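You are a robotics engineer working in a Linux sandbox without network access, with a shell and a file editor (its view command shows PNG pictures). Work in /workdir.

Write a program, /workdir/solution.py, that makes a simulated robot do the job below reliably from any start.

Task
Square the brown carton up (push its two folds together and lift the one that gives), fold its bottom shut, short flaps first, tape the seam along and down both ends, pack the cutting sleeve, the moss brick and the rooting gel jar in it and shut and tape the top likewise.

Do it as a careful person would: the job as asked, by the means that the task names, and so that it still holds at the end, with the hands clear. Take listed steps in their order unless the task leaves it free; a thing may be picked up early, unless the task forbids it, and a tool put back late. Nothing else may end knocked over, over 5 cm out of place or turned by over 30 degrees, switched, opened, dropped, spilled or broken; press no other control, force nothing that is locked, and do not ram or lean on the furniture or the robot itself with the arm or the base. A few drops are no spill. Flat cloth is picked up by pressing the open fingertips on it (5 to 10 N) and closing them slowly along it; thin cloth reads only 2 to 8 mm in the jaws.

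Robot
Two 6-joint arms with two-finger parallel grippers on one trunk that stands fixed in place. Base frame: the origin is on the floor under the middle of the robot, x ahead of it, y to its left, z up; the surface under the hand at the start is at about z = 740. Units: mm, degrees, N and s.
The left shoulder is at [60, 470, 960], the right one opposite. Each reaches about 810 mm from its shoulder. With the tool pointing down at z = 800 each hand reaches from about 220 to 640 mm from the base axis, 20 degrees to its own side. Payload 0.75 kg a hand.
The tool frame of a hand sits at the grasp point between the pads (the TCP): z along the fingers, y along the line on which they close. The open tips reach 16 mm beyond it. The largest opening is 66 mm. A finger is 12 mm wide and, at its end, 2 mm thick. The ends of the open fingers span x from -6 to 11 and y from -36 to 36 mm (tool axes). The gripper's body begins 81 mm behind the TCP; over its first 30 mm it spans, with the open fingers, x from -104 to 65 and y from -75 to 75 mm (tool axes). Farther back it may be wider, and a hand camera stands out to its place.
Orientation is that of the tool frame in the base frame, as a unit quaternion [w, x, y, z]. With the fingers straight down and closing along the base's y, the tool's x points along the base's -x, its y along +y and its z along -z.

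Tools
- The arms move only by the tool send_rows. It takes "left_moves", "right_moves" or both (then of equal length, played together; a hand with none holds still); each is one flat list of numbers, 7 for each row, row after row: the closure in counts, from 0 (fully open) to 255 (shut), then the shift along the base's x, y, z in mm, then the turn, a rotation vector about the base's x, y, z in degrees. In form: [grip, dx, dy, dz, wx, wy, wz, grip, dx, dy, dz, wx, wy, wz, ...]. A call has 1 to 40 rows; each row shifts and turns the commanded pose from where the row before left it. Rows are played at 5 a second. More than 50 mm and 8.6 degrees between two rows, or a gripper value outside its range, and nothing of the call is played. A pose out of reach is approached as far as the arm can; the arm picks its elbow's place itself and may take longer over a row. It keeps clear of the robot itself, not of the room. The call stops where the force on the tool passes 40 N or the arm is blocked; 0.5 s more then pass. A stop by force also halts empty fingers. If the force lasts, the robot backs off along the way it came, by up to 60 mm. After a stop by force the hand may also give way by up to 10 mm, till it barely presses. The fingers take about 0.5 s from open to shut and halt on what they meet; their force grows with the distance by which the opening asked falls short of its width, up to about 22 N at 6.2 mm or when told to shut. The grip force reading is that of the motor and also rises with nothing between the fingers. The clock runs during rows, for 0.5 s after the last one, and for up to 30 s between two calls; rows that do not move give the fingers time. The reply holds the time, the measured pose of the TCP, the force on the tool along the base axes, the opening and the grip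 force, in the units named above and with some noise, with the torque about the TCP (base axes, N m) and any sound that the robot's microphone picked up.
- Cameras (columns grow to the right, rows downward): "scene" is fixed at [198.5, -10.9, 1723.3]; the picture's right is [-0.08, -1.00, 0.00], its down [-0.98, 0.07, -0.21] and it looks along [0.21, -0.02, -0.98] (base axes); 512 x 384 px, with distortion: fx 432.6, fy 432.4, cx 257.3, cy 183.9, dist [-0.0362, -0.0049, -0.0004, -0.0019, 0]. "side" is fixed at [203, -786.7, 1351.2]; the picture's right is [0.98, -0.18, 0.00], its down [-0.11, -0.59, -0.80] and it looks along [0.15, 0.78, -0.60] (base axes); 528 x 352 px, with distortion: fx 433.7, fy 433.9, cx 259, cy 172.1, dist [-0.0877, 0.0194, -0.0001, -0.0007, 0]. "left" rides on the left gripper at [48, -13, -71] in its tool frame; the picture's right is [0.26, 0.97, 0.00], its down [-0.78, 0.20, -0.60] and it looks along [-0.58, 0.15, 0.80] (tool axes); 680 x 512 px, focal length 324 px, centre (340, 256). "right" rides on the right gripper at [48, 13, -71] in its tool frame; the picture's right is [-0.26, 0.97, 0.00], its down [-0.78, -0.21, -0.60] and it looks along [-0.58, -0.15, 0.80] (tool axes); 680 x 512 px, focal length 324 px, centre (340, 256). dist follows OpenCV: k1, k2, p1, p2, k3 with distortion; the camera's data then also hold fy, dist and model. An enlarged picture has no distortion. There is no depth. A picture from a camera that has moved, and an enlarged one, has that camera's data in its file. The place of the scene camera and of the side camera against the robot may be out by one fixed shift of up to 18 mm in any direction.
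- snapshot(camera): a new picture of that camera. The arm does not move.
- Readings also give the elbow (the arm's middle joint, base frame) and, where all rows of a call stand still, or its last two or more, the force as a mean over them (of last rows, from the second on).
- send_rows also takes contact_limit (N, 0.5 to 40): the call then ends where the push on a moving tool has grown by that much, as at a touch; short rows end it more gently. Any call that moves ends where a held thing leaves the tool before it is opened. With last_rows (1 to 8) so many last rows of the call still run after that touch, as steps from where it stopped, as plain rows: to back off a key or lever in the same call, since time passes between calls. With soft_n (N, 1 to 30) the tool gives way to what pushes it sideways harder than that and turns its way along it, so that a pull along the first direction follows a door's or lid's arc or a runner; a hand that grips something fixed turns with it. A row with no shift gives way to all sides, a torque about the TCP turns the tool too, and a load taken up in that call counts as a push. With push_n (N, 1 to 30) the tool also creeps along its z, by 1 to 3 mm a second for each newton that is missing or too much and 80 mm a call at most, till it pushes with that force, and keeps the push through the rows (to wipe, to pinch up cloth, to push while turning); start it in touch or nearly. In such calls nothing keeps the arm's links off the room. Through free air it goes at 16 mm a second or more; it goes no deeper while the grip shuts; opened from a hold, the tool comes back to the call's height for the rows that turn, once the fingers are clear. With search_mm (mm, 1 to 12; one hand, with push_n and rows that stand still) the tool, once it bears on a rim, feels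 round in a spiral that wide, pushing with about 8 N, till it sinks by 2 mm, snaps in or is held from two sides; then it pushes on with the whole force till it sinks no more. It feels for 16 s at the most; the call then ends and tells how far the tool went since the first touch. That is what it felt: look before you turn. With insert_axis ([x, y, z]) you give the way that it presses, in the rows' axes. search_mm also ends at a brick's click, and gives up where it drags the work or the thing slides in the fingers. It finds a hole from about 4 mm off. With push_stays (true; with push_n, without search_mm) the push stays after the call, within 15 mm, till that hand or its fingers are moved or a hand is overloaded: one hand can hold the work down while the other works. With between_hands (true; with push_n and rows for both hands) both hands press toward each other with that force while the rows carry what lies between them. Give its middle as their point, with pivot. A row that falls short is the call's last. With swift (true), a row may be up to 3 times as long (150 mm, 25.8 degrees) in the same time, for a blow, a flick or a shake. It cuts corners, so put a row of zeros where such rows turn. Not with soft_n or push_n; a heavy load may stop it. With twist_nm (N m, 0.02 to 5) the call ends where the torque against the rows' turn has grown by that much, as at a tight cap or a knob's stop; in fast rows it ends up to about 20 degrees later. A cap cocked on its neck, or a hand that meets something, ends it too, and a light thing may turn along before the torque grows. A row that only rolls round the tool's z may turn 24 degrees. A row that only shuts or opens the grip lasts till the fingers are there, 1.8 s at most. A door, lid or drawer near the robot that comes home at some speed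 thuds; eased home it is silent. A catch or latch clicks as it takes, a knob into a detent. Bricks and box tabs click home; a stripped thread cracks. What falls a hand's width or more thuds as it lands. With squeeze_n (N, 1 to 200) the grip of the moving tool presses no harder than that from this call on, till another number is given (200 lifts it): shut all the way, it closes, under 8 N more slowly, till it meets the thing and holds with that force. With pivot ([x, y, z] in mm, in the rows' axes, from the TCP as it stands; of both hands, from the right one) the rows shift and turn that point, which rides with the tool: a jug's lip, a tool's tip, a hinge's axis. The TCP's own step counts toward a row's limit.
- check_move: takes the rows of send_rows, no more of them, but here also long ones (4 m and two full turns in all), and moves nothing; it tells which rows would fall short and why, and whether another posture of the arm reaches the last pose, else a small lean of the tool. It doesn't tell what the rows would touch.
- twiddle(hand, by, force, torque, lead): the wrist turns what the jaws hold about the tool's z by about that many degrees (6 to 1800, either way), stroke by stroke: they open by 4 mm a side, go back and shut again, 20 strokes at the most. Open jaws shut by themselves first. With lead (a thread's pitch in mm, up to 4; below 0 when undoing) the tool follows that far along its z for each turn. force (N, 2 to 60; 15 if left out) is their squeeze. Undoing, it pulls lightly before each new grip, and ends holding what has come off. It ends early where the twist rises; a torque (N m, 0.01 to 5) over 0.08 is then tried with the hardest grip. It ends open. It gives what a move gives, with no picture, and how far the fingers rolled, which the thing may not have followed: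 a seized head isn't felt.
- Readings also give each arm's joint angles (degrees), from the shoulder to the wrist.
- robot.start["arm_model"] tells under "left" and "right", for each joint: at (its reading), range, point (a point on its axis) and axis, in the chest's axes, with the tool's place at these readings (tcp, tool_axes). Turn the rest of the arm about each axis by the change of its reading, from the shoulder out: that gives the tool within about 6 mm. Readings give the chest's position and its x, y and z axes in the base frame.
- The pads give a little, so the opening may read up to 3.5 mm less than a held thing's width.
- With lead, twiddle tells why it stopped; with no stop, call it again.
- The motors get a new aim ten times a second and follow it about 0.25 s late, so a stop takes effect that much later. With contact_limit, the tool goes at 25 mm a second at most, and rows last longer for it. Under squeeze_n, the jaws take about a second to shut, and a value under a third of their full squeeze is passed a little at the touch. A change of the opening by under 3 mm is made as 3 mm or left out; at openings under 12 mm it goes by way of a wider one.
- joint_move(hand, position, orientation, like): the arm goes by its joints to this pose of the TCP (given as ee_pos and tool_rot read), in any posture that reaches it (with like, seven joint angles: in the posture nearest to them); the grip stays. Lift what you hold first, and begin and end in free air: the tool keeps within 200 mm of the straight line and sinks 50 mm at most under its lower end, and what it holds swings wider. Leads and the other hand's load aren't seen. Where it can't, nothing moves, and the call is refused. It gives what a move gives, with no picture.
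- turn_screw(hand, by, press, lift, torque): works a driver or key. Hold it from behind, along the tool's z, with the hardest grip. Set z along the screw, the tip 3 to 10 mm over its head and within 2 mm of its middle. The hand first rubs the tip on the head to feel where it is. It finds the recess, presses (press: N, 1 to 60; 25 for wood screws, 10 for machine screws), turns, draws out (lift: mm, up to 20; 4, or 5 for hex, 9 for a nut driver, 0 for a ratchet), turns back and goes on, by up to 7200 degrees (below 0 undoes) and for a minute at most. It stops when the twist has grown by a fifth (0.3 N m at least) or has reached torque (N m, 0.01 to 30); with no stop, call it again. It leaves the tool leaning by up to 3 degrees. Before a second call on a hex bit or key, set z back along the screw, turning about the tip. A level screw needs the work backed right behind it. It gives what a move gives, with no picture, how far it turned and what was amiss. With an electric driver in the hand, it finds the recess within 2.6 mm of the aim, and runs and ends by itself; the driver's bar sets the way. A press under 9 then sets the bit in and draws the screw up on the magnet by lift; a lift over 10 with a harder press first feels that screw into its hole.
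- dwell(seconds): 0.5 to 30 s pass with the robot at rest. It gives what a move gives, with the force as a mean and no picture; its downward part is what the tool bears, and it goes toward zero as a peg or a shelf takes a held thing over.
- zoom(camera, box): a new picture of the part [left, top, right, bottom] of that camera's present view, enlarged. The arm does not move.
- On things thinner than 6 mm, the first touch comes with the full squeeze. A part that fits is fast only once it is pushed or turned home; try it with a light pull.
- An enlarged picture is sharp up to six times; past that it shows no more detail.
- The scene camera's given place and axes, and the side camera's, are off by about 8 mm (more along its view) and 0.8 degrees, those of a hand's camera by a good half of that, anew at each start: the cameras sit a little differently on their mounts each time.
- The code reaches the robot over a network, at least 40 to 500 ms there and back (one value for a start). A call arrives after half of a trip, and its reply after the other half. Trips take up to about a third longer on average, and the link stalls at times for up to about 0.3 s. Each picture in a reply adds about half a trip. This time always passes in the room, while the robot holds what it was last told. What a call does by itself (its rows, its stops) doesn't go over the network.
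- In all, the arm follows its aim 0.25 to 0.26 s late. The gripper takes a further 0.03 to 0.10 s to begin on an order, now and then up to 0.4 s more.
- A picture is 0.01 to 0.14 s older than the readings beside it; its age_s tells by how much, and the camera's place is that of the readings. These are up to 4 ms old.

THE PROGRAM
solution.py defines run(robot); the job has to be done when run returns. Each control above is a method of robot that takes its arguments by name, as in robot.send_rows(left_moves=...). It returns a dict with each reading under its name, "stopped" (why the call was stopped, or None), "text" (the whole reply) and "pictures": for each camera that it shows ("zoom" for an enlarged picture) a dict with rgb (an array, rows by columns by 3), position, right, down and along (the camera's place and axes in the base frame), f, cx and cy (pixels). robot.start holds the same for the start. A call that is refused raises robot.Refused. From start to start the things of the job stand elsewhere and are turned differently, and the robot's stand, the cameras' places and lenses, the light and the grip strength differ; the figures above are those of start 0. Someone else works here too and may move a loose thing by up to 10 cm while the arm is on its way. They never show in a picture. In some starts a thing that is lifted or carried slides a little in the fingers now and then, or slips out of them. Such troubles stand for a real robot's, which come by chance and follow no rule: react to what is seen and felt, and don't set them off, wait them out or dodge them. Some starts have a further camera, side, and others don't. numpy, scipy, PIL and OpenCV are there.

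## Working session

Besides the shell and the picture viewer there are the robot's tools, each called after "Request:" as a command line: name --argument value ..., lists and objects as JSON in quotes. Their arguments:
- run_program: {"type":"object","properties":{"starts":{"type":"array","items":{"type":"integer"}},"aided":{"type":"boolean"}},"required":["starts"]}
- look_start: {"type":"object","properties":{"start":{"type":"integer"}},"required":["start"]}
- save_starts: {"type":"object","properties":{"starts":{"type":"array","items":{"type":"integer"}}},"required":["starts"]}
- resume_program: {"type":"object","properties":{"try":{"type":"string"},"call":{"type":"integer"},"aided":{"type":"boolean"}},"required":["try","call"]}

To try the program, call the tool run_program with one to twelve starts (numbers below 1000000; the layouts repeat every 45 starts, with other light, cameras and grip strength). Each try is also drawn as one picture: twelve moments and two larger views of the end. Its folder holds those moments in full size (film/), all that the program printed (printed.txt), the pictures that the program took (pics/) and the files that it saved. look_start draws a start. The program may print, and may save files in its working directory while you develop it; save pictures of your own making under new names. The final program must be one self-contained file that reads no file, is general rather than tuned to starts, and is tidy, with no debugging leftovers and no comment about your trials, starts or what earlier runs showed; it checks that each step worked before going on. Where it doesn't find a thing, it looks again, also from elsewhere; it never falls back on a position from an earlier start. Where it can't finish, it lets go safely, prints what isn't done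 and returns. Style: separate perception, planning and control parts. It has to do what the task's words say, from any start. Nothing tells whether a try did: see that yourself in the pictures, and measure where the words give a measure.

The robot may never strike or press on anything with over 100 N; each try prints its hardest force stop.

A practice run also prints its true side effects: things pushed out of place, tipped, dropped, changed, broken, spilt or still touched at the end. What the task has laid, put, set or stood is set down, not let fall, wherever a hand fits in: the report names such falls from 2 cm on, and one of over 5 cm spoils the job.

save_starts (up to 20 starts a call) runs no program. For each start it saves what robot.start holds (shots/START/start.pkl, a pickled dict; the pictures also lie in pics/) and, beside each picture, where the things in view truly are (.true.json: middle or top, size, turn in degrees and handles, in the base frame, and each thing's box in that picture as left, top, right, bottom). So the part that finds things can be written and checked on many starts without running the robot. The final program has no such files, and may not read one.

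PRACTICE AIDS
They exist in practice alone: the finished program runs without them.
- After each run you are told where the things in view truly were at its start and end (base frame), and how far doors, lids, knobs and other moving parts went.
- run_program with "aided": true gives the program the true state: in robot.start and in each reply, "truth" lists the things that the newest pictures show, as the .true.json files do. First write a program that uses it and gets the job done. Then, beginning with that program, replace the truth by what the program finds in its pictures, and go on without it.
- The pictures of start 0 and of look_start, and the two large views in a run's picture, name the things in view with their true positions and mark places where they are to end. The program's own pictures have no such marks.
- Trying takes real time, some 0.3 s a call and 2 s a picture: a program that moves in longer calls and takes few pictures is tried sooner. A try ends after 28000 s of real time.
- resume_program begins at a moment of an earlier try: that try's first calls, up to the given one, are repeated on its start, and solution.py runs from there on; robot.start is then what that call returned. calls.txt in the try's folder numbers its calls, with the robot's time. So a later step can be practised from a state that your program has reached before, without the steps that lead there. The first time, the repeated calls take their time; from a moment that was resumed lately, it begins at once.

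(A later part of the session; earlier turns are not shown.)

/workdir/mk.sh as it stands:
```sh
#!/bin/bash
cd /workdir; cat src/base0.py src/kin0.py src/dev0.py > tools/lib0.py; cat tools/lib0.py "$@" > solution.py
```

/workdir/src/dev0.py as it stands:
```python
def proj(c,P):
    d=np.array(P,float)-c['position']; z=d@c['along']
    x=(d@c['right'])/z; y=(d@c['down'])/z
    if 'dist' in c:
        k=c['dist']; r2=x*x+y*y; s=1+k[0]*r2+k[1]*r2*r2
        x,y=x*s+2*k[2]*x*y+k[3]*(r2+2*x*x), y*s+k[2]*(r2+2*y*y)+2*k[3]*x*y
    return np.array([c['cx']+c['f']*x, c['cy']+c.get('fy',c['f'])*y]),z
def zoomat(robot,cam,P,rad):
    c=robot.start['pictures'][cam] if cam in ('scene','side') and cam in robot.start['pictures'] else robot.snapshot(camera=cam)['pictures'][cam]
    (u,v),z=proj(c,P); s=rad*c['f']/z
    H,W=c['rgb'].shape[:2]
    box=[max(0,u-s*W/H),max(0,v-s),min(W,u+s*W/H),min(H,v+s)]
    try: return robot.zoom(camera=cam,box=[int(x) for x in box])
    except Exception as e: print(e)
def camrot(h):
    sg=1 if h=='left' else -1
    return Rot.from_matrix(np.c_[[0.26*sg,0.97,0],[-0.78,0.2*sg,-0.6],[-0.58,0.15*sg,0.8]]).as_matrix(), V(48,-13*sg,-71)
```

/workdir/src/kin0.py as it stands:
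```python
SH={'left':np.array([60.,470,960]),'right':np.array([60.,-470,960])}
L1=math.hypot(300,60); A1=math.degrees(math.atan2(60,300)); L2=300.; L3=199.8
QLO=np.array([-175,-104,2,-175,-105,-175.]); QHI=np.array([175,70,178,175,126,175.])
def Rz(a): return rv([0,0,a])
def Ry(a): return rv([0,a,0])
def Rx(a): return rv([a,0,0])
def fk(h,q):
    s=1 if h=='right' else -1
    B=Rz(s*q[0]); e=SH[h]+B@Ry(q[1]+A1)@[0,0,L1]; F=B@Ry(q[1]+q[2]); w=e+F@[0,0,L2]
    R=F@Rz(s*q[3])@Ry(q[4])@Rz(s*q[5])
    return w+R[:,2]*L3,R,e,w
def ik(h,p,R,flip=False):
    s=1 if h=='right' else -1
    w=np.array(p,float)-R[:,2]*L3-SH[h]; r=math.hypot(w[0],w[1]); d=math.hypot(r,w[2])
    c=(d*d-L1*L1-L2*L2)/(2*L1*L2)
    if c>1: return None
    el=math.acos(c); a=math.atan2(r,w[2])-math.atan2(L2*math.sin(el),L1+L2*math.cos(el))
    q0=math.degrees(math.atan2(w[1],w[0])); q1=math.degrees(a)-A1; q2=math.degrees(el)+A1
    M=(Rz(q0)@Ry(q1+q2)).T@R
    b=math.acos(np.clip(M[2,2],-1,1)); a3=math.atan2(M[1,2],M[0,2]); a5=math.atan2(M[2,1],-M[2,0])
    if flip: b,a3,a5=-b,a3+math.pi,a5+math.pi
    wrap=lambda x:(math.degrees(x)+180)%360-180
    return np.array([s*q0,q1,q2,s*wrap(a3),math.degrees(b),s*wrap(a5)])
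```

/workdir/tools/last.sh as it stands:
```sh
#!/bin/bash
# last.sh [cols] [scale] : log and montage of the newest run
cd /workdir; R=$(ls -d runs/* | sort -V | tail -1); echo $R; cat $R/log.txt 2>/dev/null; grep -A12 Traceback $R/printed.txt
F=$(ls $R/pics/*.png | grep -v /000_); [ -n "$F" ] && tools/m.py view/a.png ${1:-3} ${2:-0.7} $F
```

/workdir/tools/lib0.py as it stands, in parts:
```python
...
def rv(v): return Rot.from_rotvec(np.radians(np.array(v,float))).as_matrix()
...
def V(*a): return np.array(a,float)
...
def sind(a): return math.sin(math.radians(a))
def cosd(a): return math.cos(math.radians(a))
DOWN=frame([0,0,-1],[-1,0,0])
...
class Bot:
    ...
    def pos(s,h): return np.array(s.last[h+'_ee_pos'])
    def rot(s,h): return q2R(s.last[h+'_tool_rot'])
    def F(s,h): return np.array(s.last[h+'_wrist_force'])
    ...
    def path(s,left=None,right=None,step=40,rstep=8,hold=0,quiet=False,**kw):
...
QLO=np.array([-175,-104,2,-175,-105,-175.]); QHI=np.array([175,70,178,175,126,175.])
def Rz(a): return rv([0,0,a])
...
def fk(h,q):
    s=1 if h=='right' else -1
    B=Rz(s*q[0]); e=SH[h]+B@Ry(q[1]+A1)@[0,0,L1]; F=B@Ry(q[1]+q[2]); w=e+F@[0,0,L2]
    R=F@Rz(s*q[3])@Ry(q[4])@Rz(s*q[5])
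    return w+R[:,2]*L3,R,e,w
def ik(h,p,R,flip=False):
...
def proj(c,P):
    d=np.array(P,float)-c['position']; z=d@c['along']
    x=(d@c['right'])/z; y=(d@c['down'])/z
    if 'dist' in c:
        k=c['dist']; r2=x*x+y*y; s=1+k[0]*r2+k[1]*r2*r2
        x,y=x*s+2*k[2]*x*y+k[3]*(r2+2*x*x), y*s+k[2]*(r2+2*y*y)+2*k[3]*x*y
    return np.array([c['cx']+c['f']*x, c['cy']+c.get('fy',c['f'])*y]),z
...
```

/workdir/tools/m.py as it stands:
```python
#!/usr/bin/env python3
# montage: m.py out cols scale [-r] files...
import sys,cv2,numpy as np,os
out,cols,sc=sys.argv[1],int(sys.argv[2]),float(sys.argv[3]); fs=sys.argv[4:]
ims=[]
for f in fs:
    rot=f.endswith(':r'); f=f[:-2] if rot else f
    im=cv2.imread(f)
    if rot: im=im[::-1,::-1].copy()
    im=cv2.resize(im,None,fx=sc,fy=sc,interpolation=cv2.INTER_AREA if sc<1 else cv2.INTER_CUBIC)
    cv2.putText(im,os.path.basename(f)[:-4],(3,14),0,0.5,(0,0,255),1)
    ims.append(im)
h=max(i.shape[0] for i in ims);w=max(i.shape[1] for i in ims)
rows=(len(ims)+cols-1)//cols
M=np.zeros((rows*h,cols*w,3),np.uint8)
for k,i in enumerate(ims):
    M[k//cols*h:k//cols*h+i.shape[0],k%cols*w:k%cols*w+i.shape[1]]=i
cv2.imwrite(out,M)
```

```bash
cd /workdir
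cat > /tmp/g.py <<'E'
import sys; sys.path.insert(0,'/workdir/tools')
from lib0 import *
def things(s):
    T={}
    for c in ['scene','left','right','side']:
        for t in json.load(open(f'/workdir/shots/{s}/pics/000_{c}.true.json'))['things']: T[t['name']]=t
    return T
out=[]
for s in (0,5,9):
  d=pickle.load(open(f'shots/{s}/start.pkl','rb')); T=things(s)
  row=[]
  for cam in ('left','right','scene'):
    c=d['pictures'][cam]; im=c['rgb'][:,:,::-1].copy()
    def poly(P):
        U=[proj(c,p) for p in P]
        if min(z for u,z in U)>10: cv2.polylines(im,[np.int32([u*8 for u,z in U])],True,(255,0,0),1,cv2.LINE_AA,3)
    t=T['brown carton']; R=Rz(t['yaw']); C=np.array(t['centre'])
    poly([C+R@V(*p) for p in ((-107,123,3),(37,123,8),(43,127,10),(257,127,10),(257,-127,10),(43,-127,10),(37,-123,8),(-107,-123,3))])
    for n in ('cutting sleeve','moss brick'):
        t=T[n]; R=Rz(t['yaw']); a,b_,h=np.array(t['size'])/2
        poly([t['centre']+R@V(*p) for p in ((a,b_,h),(-a,b_,h),(-a,-b_,h),(a,-b_,h))])
    t=T['rooting gel jar']; poly([t['centre']+V(24*cosd(a),24*sind(a),20) for a in range(0,360,20)])
    row.append(cv2.resize(im,(600,450)))
  out.append(np.hstack(row))
cv2.imwrite('view/a.png',np.vstack(out))
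E
python3 /tmp/g.py
```

```text
(no output)
```

View /workdir/view/a.png

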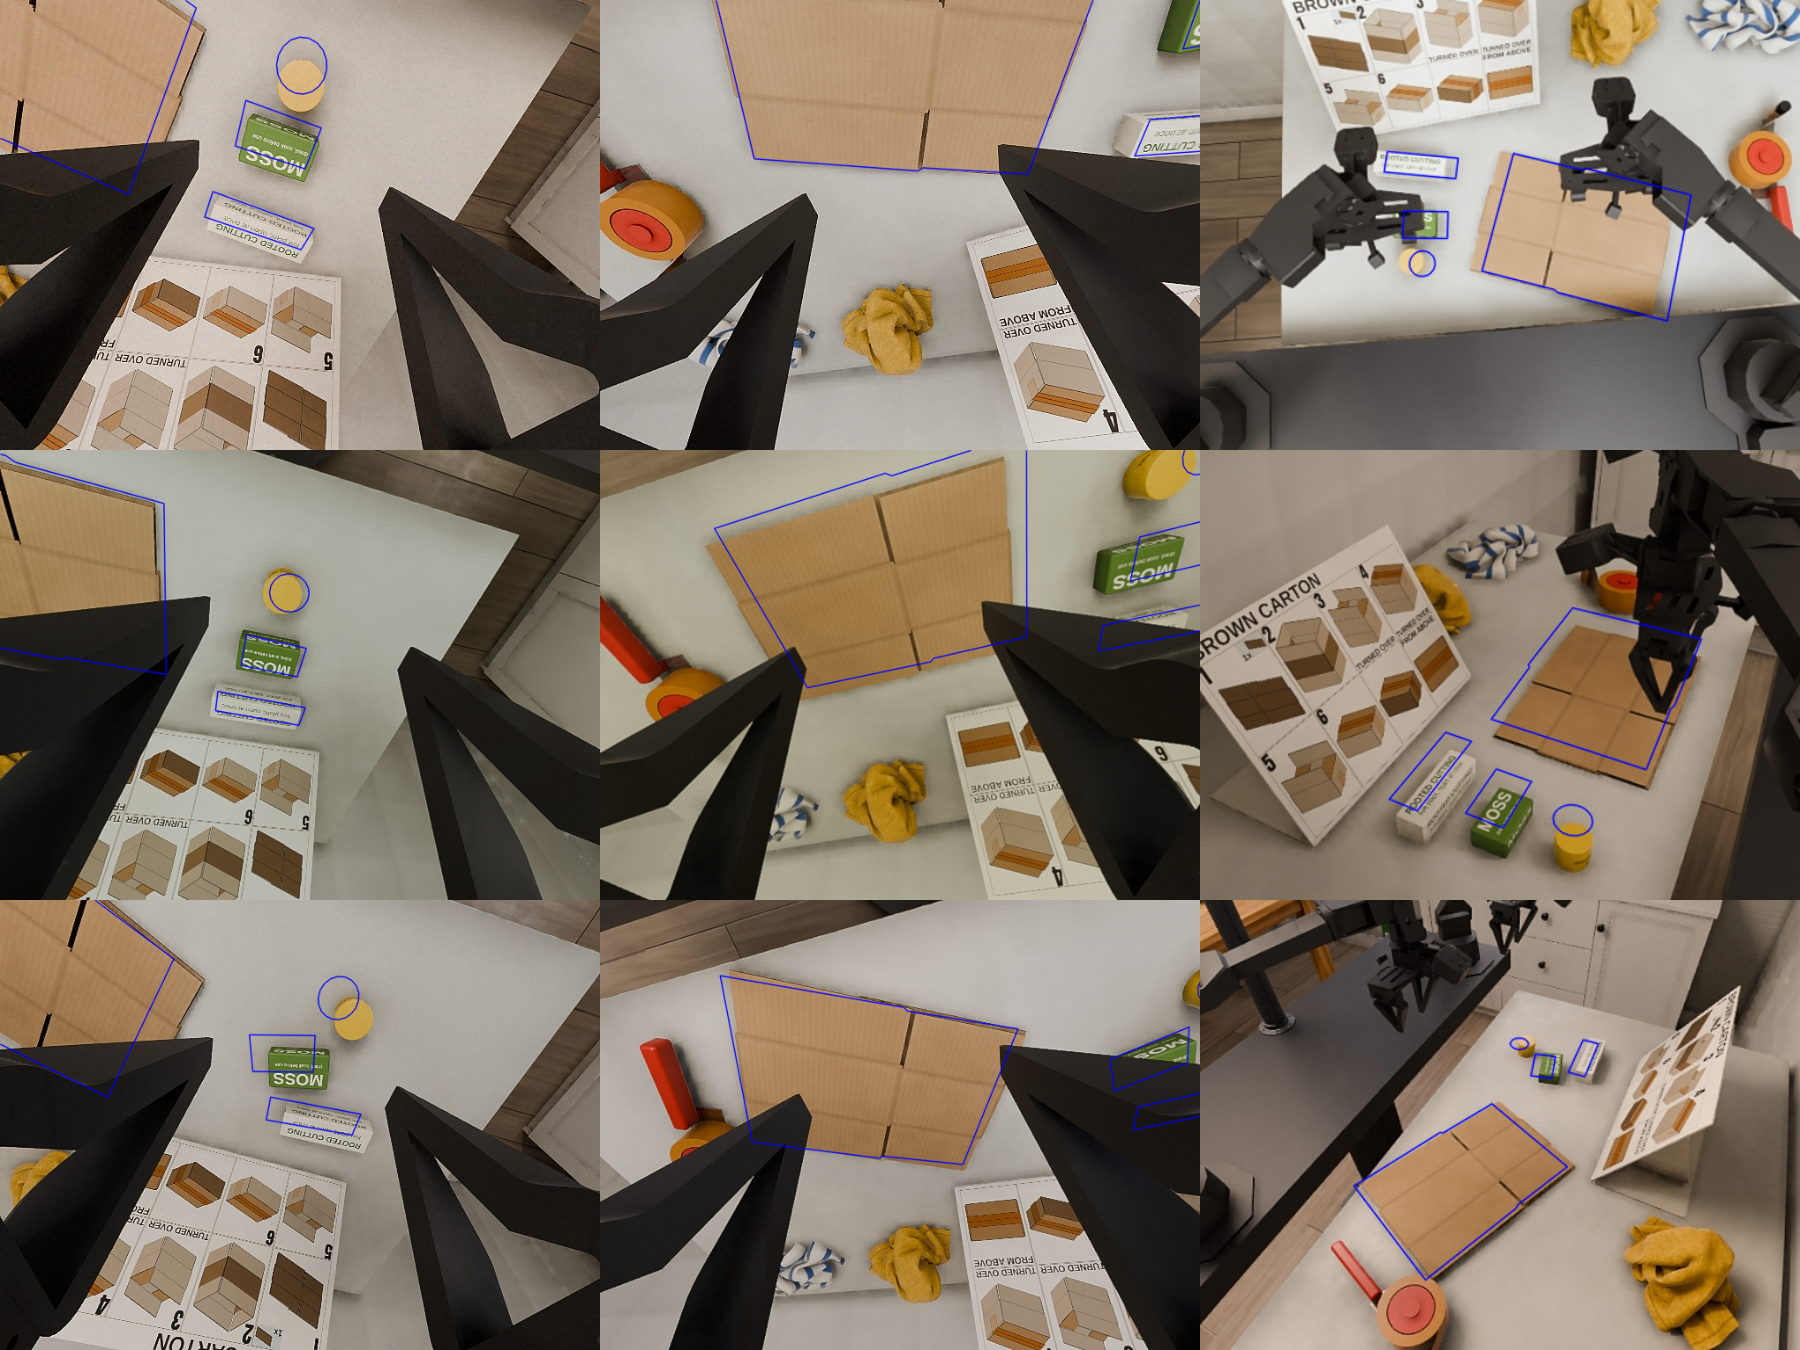

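```bash
cd /workdir; cat > exp/e5.py <<'E'
def run(robot):
    b=Bot(robot); rng=np.random.default_rng(1); D=[]
    def Q(h): return np.array(b.last[h+'_joint angles'])[[0,1,3,4,5,6]]
    for k in range(7):
        goal={}
        for h,s in (('left',1),('right',-1)):
            while True:
                p=V(rng.uniform(300,480),s*rng.uniform(130,400),rng.uniform(900,1050))
                R=rv(rng.uniform(-35,35,3)*[1,0.6,2])@DOWN
                q=ik(h,p,R)
                if q is not None and (q>QLO+10).all() and (q<QHI-10).all() and q[4]>25: break
            goal[h]=[(p,R)]
        b.path(**goal,quiet=True,hold=1)
        for h in H: D.append((h,ik(h,b.p[h],b.R[h]),Q(h),b.F(h),b.last[h+'_ft_torque'],b.pos(h),b.rot(h)))
        for j in range(10):
            goal={}
            for h in H:
                q=ik(h,b.p[h],b.R[h])+rng.choice([-1,1],6)*rng.uniform(0.3,1,6)*V(2.5,2.5,3.5,5,5,5)
                goal[h]=[fk(h,q)[:2]]
            b.path(**goal,quiet=True,hold=1,step=25 if k%2 else 6)
            for h in H: D.append((h,ik(h,b.p[h],b.R[h]),Q(h),b.F(h),b.last[h+'_ft_torque'],b.pos(h),b.rot(h)))
    pickle.dump(D,open('D.pkl','wb'))
E
./mk.sh exp/e5.py
```

```text
(no output)
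```

Request:
run_program --starts '[43,9]'

```text
start 43: the program ran to its end; ended at 133 s after 77 calls; force stops 0; side effects: none; picture: runs/018_start43/film.png
truly, at the start (base frame, mm): brown carton middle [430.0, -145.0, 742.0], turned -90.0 degrees; cutting sleeve middle [560.0, 120.0, 759.0], turned -90.0 degrees; brown carton inside top [385.0, -145.0, 818.0], turned -90.0 degrees; moss brick middle [460.0, 120.0, 756.0], turned -90.0 degrees; rooting gel jar middle [360.0, 120.0, 760.0], turned -90.0 degrees; brown carton front bottom flap middle [341.0, -145.0, 742.0], turned to 0.0 degrees (shut 90.0, open 0.0); brown carton left bottom flap middle [345.0, -110.0, 748.0], turned to 0.0 degrees (shut 90.0, open 0.0); brown carton back bottom flap middle [341.0, -295.0, 751.0], turned to 0.0 degrees (shut 90.0, open 0.0); brown carton left wall middle [430.0, -110.0, 748.0], turned to 2.0 degrees (shut 90.0, open 0.0); brown carton back wall middle [430.0, -295.0, 751.0], turned to 178.0 degrees (shut 90.0, open 0.0); brown carton front top flap middle [519.0, -145.0, 742.0], turned to 0.0 degrees (shut 90.0, open 0.0); brown carton left top flap middle [515.0, -110.0, 748.0], turned to 0.0 degrees (shut 90.0, open 0.0); brown carton back top flap middle [519.0, -295.0, 751.0], turned to 0.0 degrees (shut 90.0, open 0.0); red tape gun middle [470.0, -560.0, 769.0], turned 0.0 degrees
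truly, at the end (base frame, mm): brown carton middle [430.0, -145.0, 742.0], turned -90.0 degrees; cutting sleeve middle [560.0, 120.0, 759.0], turned -90.0 degrees; brown carton inside top [385.0, -145.0, 818.0], turned -90.0 degrees; moss brick middle [460.0, 120.0, 756.0], turned -90.0 degrees; rooting gel jar middle [360.0, 120.0, 760.0], turned -90.0 degrees; brown carton front bottom flap middle [341.0, -145.0, 742.0], turned to 0.0 degrees (shut 90.0, open 0.0); brown carton left bottom flap middle [345.0, -110.0, 748.0], turned to 0.0 degrees (shut 90.0, open 0.0); brown carton left wall middle [430.0, -110.0, 748.0], turned to 2.0 degrees (shut 90.0, open 0.0); brown carton back bottom flap middle [341.0, -295.0, 751.0], turned to 0.0 degrees (shut 90.0, open 0.0); brown carton back wall middle [430.0, -295.0, 751.0], turned to 178.0 degrees (shut 90.0, open 0.0); brown carton front top flap middle [519.0, -145.0, 742.0], turned to 0.0 degrees (shut 90.0, open 0.0); brown carton left top flap middle [515.0, -110.0, 748.0], turned to 0.0 degrees (shut 90.0, open 0.0); brown carton back top flap middle [519.0, -295.0, 751.0], turned to 0.0 degrees (shut 90.0, open 0.0); red tape gun middle [470.0, -560.0, 769.0], turned 0.0 degrees
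truly, parts that move: brown carton front bottom flap turns from 90 (shut) to 0 (open) degrees: 0 at the start, 0 to 0 on the way, 0 at the end; brown carton left bottom flap turns from 90 (shut) to 0 (open) degrees: 0 at the start, 0 to 0 on the way, 0 at the end; brown carton back bottom flap turns from 90 (shut) to 0 (open) degrees: 0 at the start, 0 to 0 on the way, 0 at the end; brown carton left wall turns from 90 (shut) to 0 (open) degrees: 2 at the start, 2 to 2 on the way, 2 at the end; brown carton back wall turns from 90 (shut) to 0 (open) degrees: 178 at the start, 178 to 178 on the way, 178 at the end; brown carton front top flap turns from 90 (shut) to 0 (open) degrees: 0 at the start, 0 to 0 on the way, 0 at the end; brown carton left top flap turns from 90 (shut) to 0 (open) degrees: 0 at the start, 0 to 0 on the way, 0 at the end; brown carton back top flap turns from 90 (shut) to 0 (open) degrees: 0 at the start, 0 to 0 on the way, 0 at the end

start 9: the program ran to its end; ended at 141 s after 77 calls; force stops 0; side effects: none; picture: runs/018_start9/film.png
truly, at the start (base frame, mm): brown carton middle [458.0, -78.0, 742.0], turned -114.0 degrees; cutting sleeve middle [547.0, 289.0, 759.0], turned -88.0 degrees; brown carton inside top [417.0, -60.0, 818.0], turned -114.0 degrees; moss brick middle [462.0, 221.0, 756.0], turned -76.0 degrees; rooting gel jar middle [375.0, 269.0, 760.0], turned -78.0 degrees; brown carton front bottom flap middle [377.0, -42.0, 742.0], turned to 0.0 degrees (shut 90.0, open 0.0); brown carton back bottom flap middle [316.0, -179.0, 751.0], turned to 0.0 degrees (shut 90.0, open 0.0); brown carton left bottom flap middle [394.0, -11.0, 748.0], turned to 0.0 degrees (shut 90.0, open 0.0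); brown carton left wall middle [472.0, -46.0, 748.0], turned to 2.0 degrees (shut 90.0, open 0.0); brown carton back wall middle [397.0, -215.0, 751.0], turned to 178.0 degrees (shut 90.0, open 0.0); brown carton left top flap middle [550.0, -80.0, 748.0], turned to 0.0 degrees (shut 90.0, open 0.0); brown carton front top flap middle [539.0, -114.0, 742.0], turned to 0.0 degrees (shut 90.0, open 0.0); brown carton back top flap middle [478.0, -251.0, 751.0], turned to 0.0 degrees (shut 90.0, open 0.0)
truly, at the end (base frame, mm): brown carton middle [458.0, -78.0, 742.0], turned -114.0 degrees; cutting sleeve middle [547.0, 289.0, 759.0], turned -88.0 degrees; brown carton inside top [417.0, -60.0, 818.0], turned -114.0 degrees; moss brick middle [462.0, 221.0, 756.0], turned -76.0 degrees; rooting gel jar middle [375.0, 269.0, 760.0], turned -78.0 degrees; brown carton back wall middle [397.0, -215.0, 751.0], turned to 178.0 degrees (shut 90.0, open 0.0); brown carton back bottom flap middle [316.0, -179.0, 751.0], turned to 0.0 degrees (shut 90.0, open 0.0); brown carton back top flap middle [478.0, -251.0, 751.0], turned to 0.0 degrees (shut 90.0, open 0.0); brown carton front bottom flap middle [377.0, -42.0, 742.0], turned to 0.0 degrees (shut 90.0, open 0.0); brown carton left wall middle [472.0, -46.0, 748.0], turned to 2.0 degrees (shut 90.0, open 0.0); brown carton left bottom flap middle [394.0, -11.0, 748.0], turned to 0.0 degrees (shut 90.0, open 0.0); brown carton front top flap middle [539.0, -114.0, 742.0], turned to 0.0 degrees (shut 90.0, open 0.0); brown carton left top flap middle [550.0, -80.0, 748.0], turned to 0.0 degrees (shut 90.0, open 0.0); red tape gun middle [439.0, -426.0, 769.0], turned -20.0 degrees
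truly, parts that move: brown carton front bottom flap turns from 90 (shut) to 0 (open) degrees: 0 at the start, 0 to 0 on the way, 0 at the end; brown carton back bottom flap turns from 90 (shut) to 0 (open) degrees: 0 at the start, 0 to 0 on the way, 0 at the end; brown carton left bottom flap turns from 90 (shut) to 0 (open) degrees: 0 at the start, 0 to 0 on the way, 0 at the end; brown carton left wall turns from 90 (shut) to 0 (open) degrees: 2 at the start, 2 to 2 on the way, 2 at the end; brown carton back wall turns from 90 (shut) to 0 (open) degrees: 178 at the start, 178 to 178 on the way, 178 at the end; brown carton left top flap turns from 90 (shut) to 0 (open) degrees: 0 at the start, 0 to 0 on the way, 0 at the end; brown carton front top flap turns from 90 (shut) to 0 (open) degrees: 0 at the start, 0 to 0 on the way, 0 at the end; brown carton back top flap turns from 90 (shut) to 0 (open) degrees: 0 at the start, 0 to 0 on the way, 0 at the end
```

```bash
cd /workdir && ls && cat src/base0.py src/kin0.py src/dev0.py && cat exp/e4.py exp/e5.py
```

```text
exp
mk.sh
pics
runs
shots
solution.py
src
start0
tools
view
import os, sys, json, pickle, math, time, numpy as np, cv2
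from scipy.spatial.transform import Rotation as Rot
np.set_printoptions(precision=1, suppress=True, linewidth=200)
_log=None
def print(*a):
    global _log
    if os.path.exists('.link'):
        if _log is None: _log=open('log.txt','a',buffering=1)
        _log.write(' '.join(str(x) for x in a)+'\n')
    else: sys.stdout.write(' '.join(str(x) for x in a)+'\n')
def q2R(q): return Rot.from_quat([q[1],q[2],q[3],q[0]]).as_matrix()
def R2q(R):
    q=Rot.from_matrix(R).as_quat(); return [float(q[3]),float(q[0]),float(q[1]),float(q[2])]
def rv(v): return Rot.from_rotvec(np.radians(np.array(v,float))).as_matrix()
def lg(R): return np.degrees(Rot.from_matrix(R).as_rotvec())
def V(*a): return np.array(a,float)
def unit(v):
    v=np.array(v,float); return v/np.linalg.norm(v)
def frame(z,x):
    z=unit(z); x=np.array(x,float); x=unit(x-z*(x@z)); return np.c_[x,np.cross(z,x),z]
def sind(a): return math.sin(math.radians(a))
def cosd(a): return math.cos(math.radians(a))
DOWN=frame([0,0,-1],[-1,0,0])
H=('left','right')
class Bot:
    def __init__(s,robot):
        s.r=robot; s.last=robot.start; s.n=0; s.truth={}
        s.p={};s.R={}
        for h in H: s.sync(h)
        s.g={h:(0 if s.last[h+'_gripper_width']>64 else 255) for h in H}
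        s.upd(s.last)
    def upd(s,r):
        for t in r.get('truth',[]): s.truth[t['name'].replace('brown carton ','')]=t
    def pos(s,h): return np.array(s.last[h+'_ee_pos'])
    def rot(s,h): return q2R(s.last[h+'_tool_rot'])
    def F(s,h): return np.array(s.last[h+'_wrist_force'])
    def sync(s,h): s.p[h]=s.pos(h); s.R[h]=s.rot(h)
    def path(s,left=None,right=None,step=40,rstep=8,hold=0,quiet=False,**kw):
        W={h:w for h,w in zip(H,(left,right)) if w}
        N=max(len(w) for w in W.values()); rows={h:[] for h in W}; p0={h:s.p[h].copy() for h in W}; R0={h:s.R[h].copy() for h in W}
        for i in range(N):
            seg={}
            for h,w in W.items():
                e=list(w[min(i,len(w)-1)])+[None]*2
                p=s.p[h] if e[0] is None else np.array(e[0],float); R=s.R[h] if e[1] is None else e[1]; g=s.g[h] if e[2] is None else e[2]
                q=ik(h,p,R)
                if q is None or (q<QLO).any() or (q>QHI).any(): print('!! unreachable',h,p,q)
                seg[h]=(p-s.p[h],lg(R@s.R[h].T),g); s.p[h],s.R[h],s.g[h]=p,R,g
            n=max([1]+[int(np.ceil(max(np.linalg.norm(d)/step,np.linalg.norm(w)/rstep)-1e-6)) for d,w,g in seg.values()])
            for h,(d,w,g) in seg.items(): rows[h]+=[[g,*(d/n),*(w/n)]]*n
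        for h in W: rows[h]+=[[s.g[h],0,0,0,0,0,0]]*hold
        n=len(rows[h])
        for i in range(0,n,40):
            r=s.r.send_rows(**{h+'_moves':[float(x) for row in rows[h][i:i+40] for x in row] for h in W},**kw); s.last=r; s.upd(r); s.n+=1
            if r['stopped']: break
        if not quiet or r['stopped']:
            for h in W: s.show(h)
        if r['stopped']:
            print('STOPPED',r['stopped'][:250])
            import re
            m=re.search(r'row (\d+)',r['stopped']); k=i+int(m.group(1)) if m else n
            for h in W:
                P=[p0[h]];RR=[R0[h]]
                for row in rows[h][:k]: P.append(P[-1]+row[1:4]); RR.append(rv(row[4:7])@RR[-1])
                best=None
                for j in range(max(0,len(P)-8),len(P)-1):
                    for t in np.linspace(0,1,21):
                        p=P[j]+(P[j+1]-P[j])*t; R=rv(np.array(rows[h][j][4:7])*t)@RR[j]
                        c=np.linalg.norm(p-s.pos(h))+np.linalg.norm(lg(R@s.rot(h).T))
                        if best is None or c<best[0]: best=(c,p,R)
                s.p[h],s.R[h]=best[1:]
                if "row's line" not in r['stopped']: s.sync(h)
        if 'sound' in r: print('sound',r['sound'])
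        return r
    def show(s,h):
        r=s.last
        print(f"[{s.n}]",h[0],'cmd',s.p[h],'err',s.pos(h)-s.p[h],'rot',lg(s.rot(h)@s.R[h].T),'F',s.F(h),'w',r[h+'_gripper_width'])
    def go(s,h,p=None,R=None,g=None,**kw): return s.path(**{h:[(p,R,g)]},**kw)
    def settle(s,h,p,R=None,n=2):
        for i in range(n):
            e=np.array(p)-s.pos(h); w=lg((s.R[h] if R is None else R)@s.rot(h).T) if R is not None else V(0,0,0)
            if np.linalg.norm(e)<1 and np.linalg.norm(w)<0.7: break
            s.go(h,s.p[h]+e,rv(w)@s.R[h],quiet=True)
    def snap(s,cam):
        r=s.r.snapshot(camera=cam); s.upd(r); s.n+=1; return r
    def zoom(s,cam,P,rad):
        r=zoomat(s.r,cam,P,rad); s.n+=1
        if r: s.upd(r)
        return r
    def state(s):
        T={t['name'].replace('brown carton ',''):t for t in s.last.get('truth',[])}
        o=[]
        for n,t in sorted(T.items()):
            if 'now' in t and abs(t['now'])<0.5: pass
            elif 'now' in t: o.append(''.join(w[0] if w not in('back','bottom') else w[:2] for w in n.split())+f"={t['now']:.0f}")
            elif n in('brown carton','red tape gun'): o.append(f"{n.split()[-1]}{[int(x) for x in t['centre']]} y{t['yaw']:.0f} t{t['tilt']:.0f}")
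        print('   ',' '.join(o))
SH={'left':np.array([60.,470,960]),'right':np.array([60.,-470,960])}
L1=math.hypot(300,60); A1=math.degrees(math.atan2(60,300)); L2=300.; L3=199.8
QLO=np.array([-175,-104,2,-175,-105,-175.]); QHI=np.array([175,70,178,175,126,175.])
def Rz(a): return rv([0,0,a])
def Ry(a): return rv([0,a,0])
def Rx(a): return rv([a,0,0])
def fk(h,q):
    s=1 if h=='right' else -1
    B=Rz(s*q[0]); e=SH[h]+B@Ry(q[1]+A1)@[0,0,L1]; F=B@Ry(q[1]+q[2]); w=e+F@[0,0,L2]
    R=F@Rz(s*q[3])@Ry(q[4])@Rz(s*q[5])
    return w+R[:,2]*L3,R,e,w
def ik(h,p,R,flip=False):
    s=1 if h=='right' else -1
    w=np.array(p,float)-R[:,2]*L3-SH[h]; r=math.hypot(w[0],w[1]); d=math.hypot(r,w[2])
    c=(d*d-L1*L1-L2*L2)/(2*L1*L2)
    if c>1: return None
    el=math.acos(c); a=math.atan2(r,w[2])-math.atan2(L2*math.sin(el),L1+L2*math.cos(el))
    q0=math.degrees(math.atan2(w[1],w[0])); q1=math.degrees(a)-A1; q2=math.degrees(el)+A1
    M=(Rz(q0)@Ry(q1+q2)).T@R
    b=math.acos(np.clip(M[2,2],-1,1)); a3=math.atan2(M[1,2],M[0,2]); a5=math.atan2(M[2,1],-M[2,0])
    if flip: b,a3,a5=-b,a3+math.pi,a5+math.pi
    wrap=lambda x:(math.degrees(x)+180)%360-180
    return np.array([s*q0,q1,q2,s*wrap(a3),math.degrees(b),s*wrap(a5)])
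def proj(c,P):
    d=np.array(P,float)-c['position']; z=d@c['along']
    x=(d@c['right'])/z; y=(d@c['down'])/z
    if 'dist' in c:
        k=c['dist']; r2=x*x+y*y; s=1+k[0]*r2+k[1]*r2*r2
        x,y=x*s+2*k[2]*x*y+k[3]*(r2+2*x*x), y*s+k[2]*(r2+2*y*y)+2*k[3]*x*y
    return np.array([c['cx']+c['f']*x, c['cy']+c.get('fy',c['f'])*y]),z
def zoomat(robot,cam,P,rad):
    c=robot.start['pictures'][cam] if cam in ('scene','side') and cam in robot.start['pictures'] else robot.snapshot(camera=cam)['pictures'][cam]
    (u,v),z=proj(c,P); s=rad*c['f']/z
    H,W=c['rgb'].shape[:2]
    box=[max(0,u-s*W/H),max(0,v-s),min(W,u+s*W/H),min(H,v+s)]
    try: return robot.zoom(camera=cam,box=[int(x) for x in box])
    except Exception as e: print(e)
def camrot(h):
    sg=1 if h=='left' else -1
    return Rot.from_matrix(np.c_[[0.26*sg,0.97,0],[-0.78,0.2*sg,-0.6],[-0.58,0.15*sg,0.8]]).as_matrix(), V(48,-13*sg,-71)
def run(robot):
    b=Bot(robot); b.state()
    RL=frame([0,-sind(34),-cosd(34)],[-1,0,0]); RR=frame([0,sind(25),-cosd(25)],[-1,0,0])
    R={'left':RL,'right':RR}; T={'left':V(0,0,16),'right':V(0,-33,16)}
    def pr(h,tip,RR=None): return V(*tip)-(R[h] if RR is None else RR)@T[h]
    def tip(h): return b.pos(h)+b.rot(h)@T[h]
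    def th(): return b.truth['left wall']['now']
    b.path(left=[(pr('left',[430,-25,900]),RL,255)],right=[(pr('right',[430,-413,900]),RR,0)],quiet=True)
    b.path(left=[(pr('left',[430,-26,755]),RL)],right=[(pr('right',[430,-413,760]),RR,0)],quiet=True)
    b.go('left',b.p['left']+[0,0,-35],step=4,contact_limit=5,quiet=True)
    b.snap('scene')
    goal=V(430,-413,747.5)
    for i in range(3): b.go('right',b.p['right']+(goal-tip('right'))*0.8,quiet=True)
    print('tips',tip('left'),tip('right'))
    b.path(left=[(b.p['left']+[0,-8,-5],)],right=[(b.p['right']+[0,20,0],)],step=4,quiet=True)
    print('touch',tip('left'),tip('right'),b.F('left'),b.F('right'))
    b.go('right',b.p['right']+[0,2,35],step=8,quiet=True)
    for i in range(6):
        print('tips',tip('left'),tip('right'),b.F('left'),b.F('right')); b.state()
        if th()>4: break
        b.path(right=[(b.p['right']+[0,6,0],)],step=4,quiet=True)
    else: return
    c=np.array(b.truth['brown carton']['centre']); B=V(c[0],c[1]-110,743.5)
    def C(a): return B+V(0,-150*cosd(a),150*sind(a))
    for a,pre in ((20,28),(30,22),(40,15),(55,10),(70,6)):
        b.go('right',pr('right',C(a)+[0,pre-4,6]),step=10,quiet=True); print(a,tip('right')-C(a),b.F('right')); b.state()
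    b.zoom('scene',[430,-150,800],200)
    RL2=frame([0,-sind(42),-cosd(42)],[-1,0,0])
    b.go('left',pr('left',[430,c[1]+110,770],RL2),RL2,step=8)
    for a in (80,90):
        b.go('right',pr('right',C(a)+[0,0,-5]),step=10,quiet=True); print(a,tip('right')-C(a),b.F('right')); b.state()
    b.zoom('scene',[430,-150,800],200); b.snap('side')
    for a in (80,70,60,50,40):
        b.go('right',pr('right',C(a)+[0,-8,0]),step=10,quiet=True); print(a,tip('right')-C(a),b.F('right')); b.state()
    b.go('right',b.p['right']+[0,-30,60]); b.state()
    for i in range(2): b.last=robot.dwell(seconds=10); b.state()
    b.zoom('scene',[430,-150,800],200)
def run(robot):
    b=Bot(robot); rng=np.random.default_rng(1); D=[]
    def Q(h): return np.array(b.last[h+'_joint angles'])[[0,1,3,4,5,6]]
    for k in range(7):
        goal={}
        for h,s in (('left',1),('right',-1)):
            while True:
                p=V(rng.uniform(300,480),s*rng.uniform(130,400),rng.uniform(900,1050))
                R=rv(rng.uniform(-35,35,3)*[1,0.6,2])@DOWN
                q=ik(h,p,R)
                if q is not None and (q>QLO+10).all() and (q<QHI-10).all() and q[4]>25: break
            goal[h]=[(p,R)]
        b.path(**goal,quiet=True,hold=1)
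        for h in H: D.append((h,ik(h,b.p[h],b.R[h]),Q(h),b.F(h),b.last[h+'_ft_torque'],b.pos(h),b.rot(h)))
        for j in range(10):
            goal={}
            for h in H:
                q=ik(h,b.p[h],b.R[h])+rng.choice([-1,1],6)*rng.uniform(0.3,1,6)*V(2.5,2.5,3.5,5,5,5)
                goal[h]=[fk(h,q)[:2]]
            b.path(**goal,quiet=True,hold=1,step=25 if k%2 else 6)
            for h in H: D.append((h,ik(h,b.p[h],b.R[h]),Q(h),b.F(h),b.last[h+'_ft_torque'],b.pos(h),b.rot(h)))
    pickle.dump(D,open('D.pkl','wb'))
```

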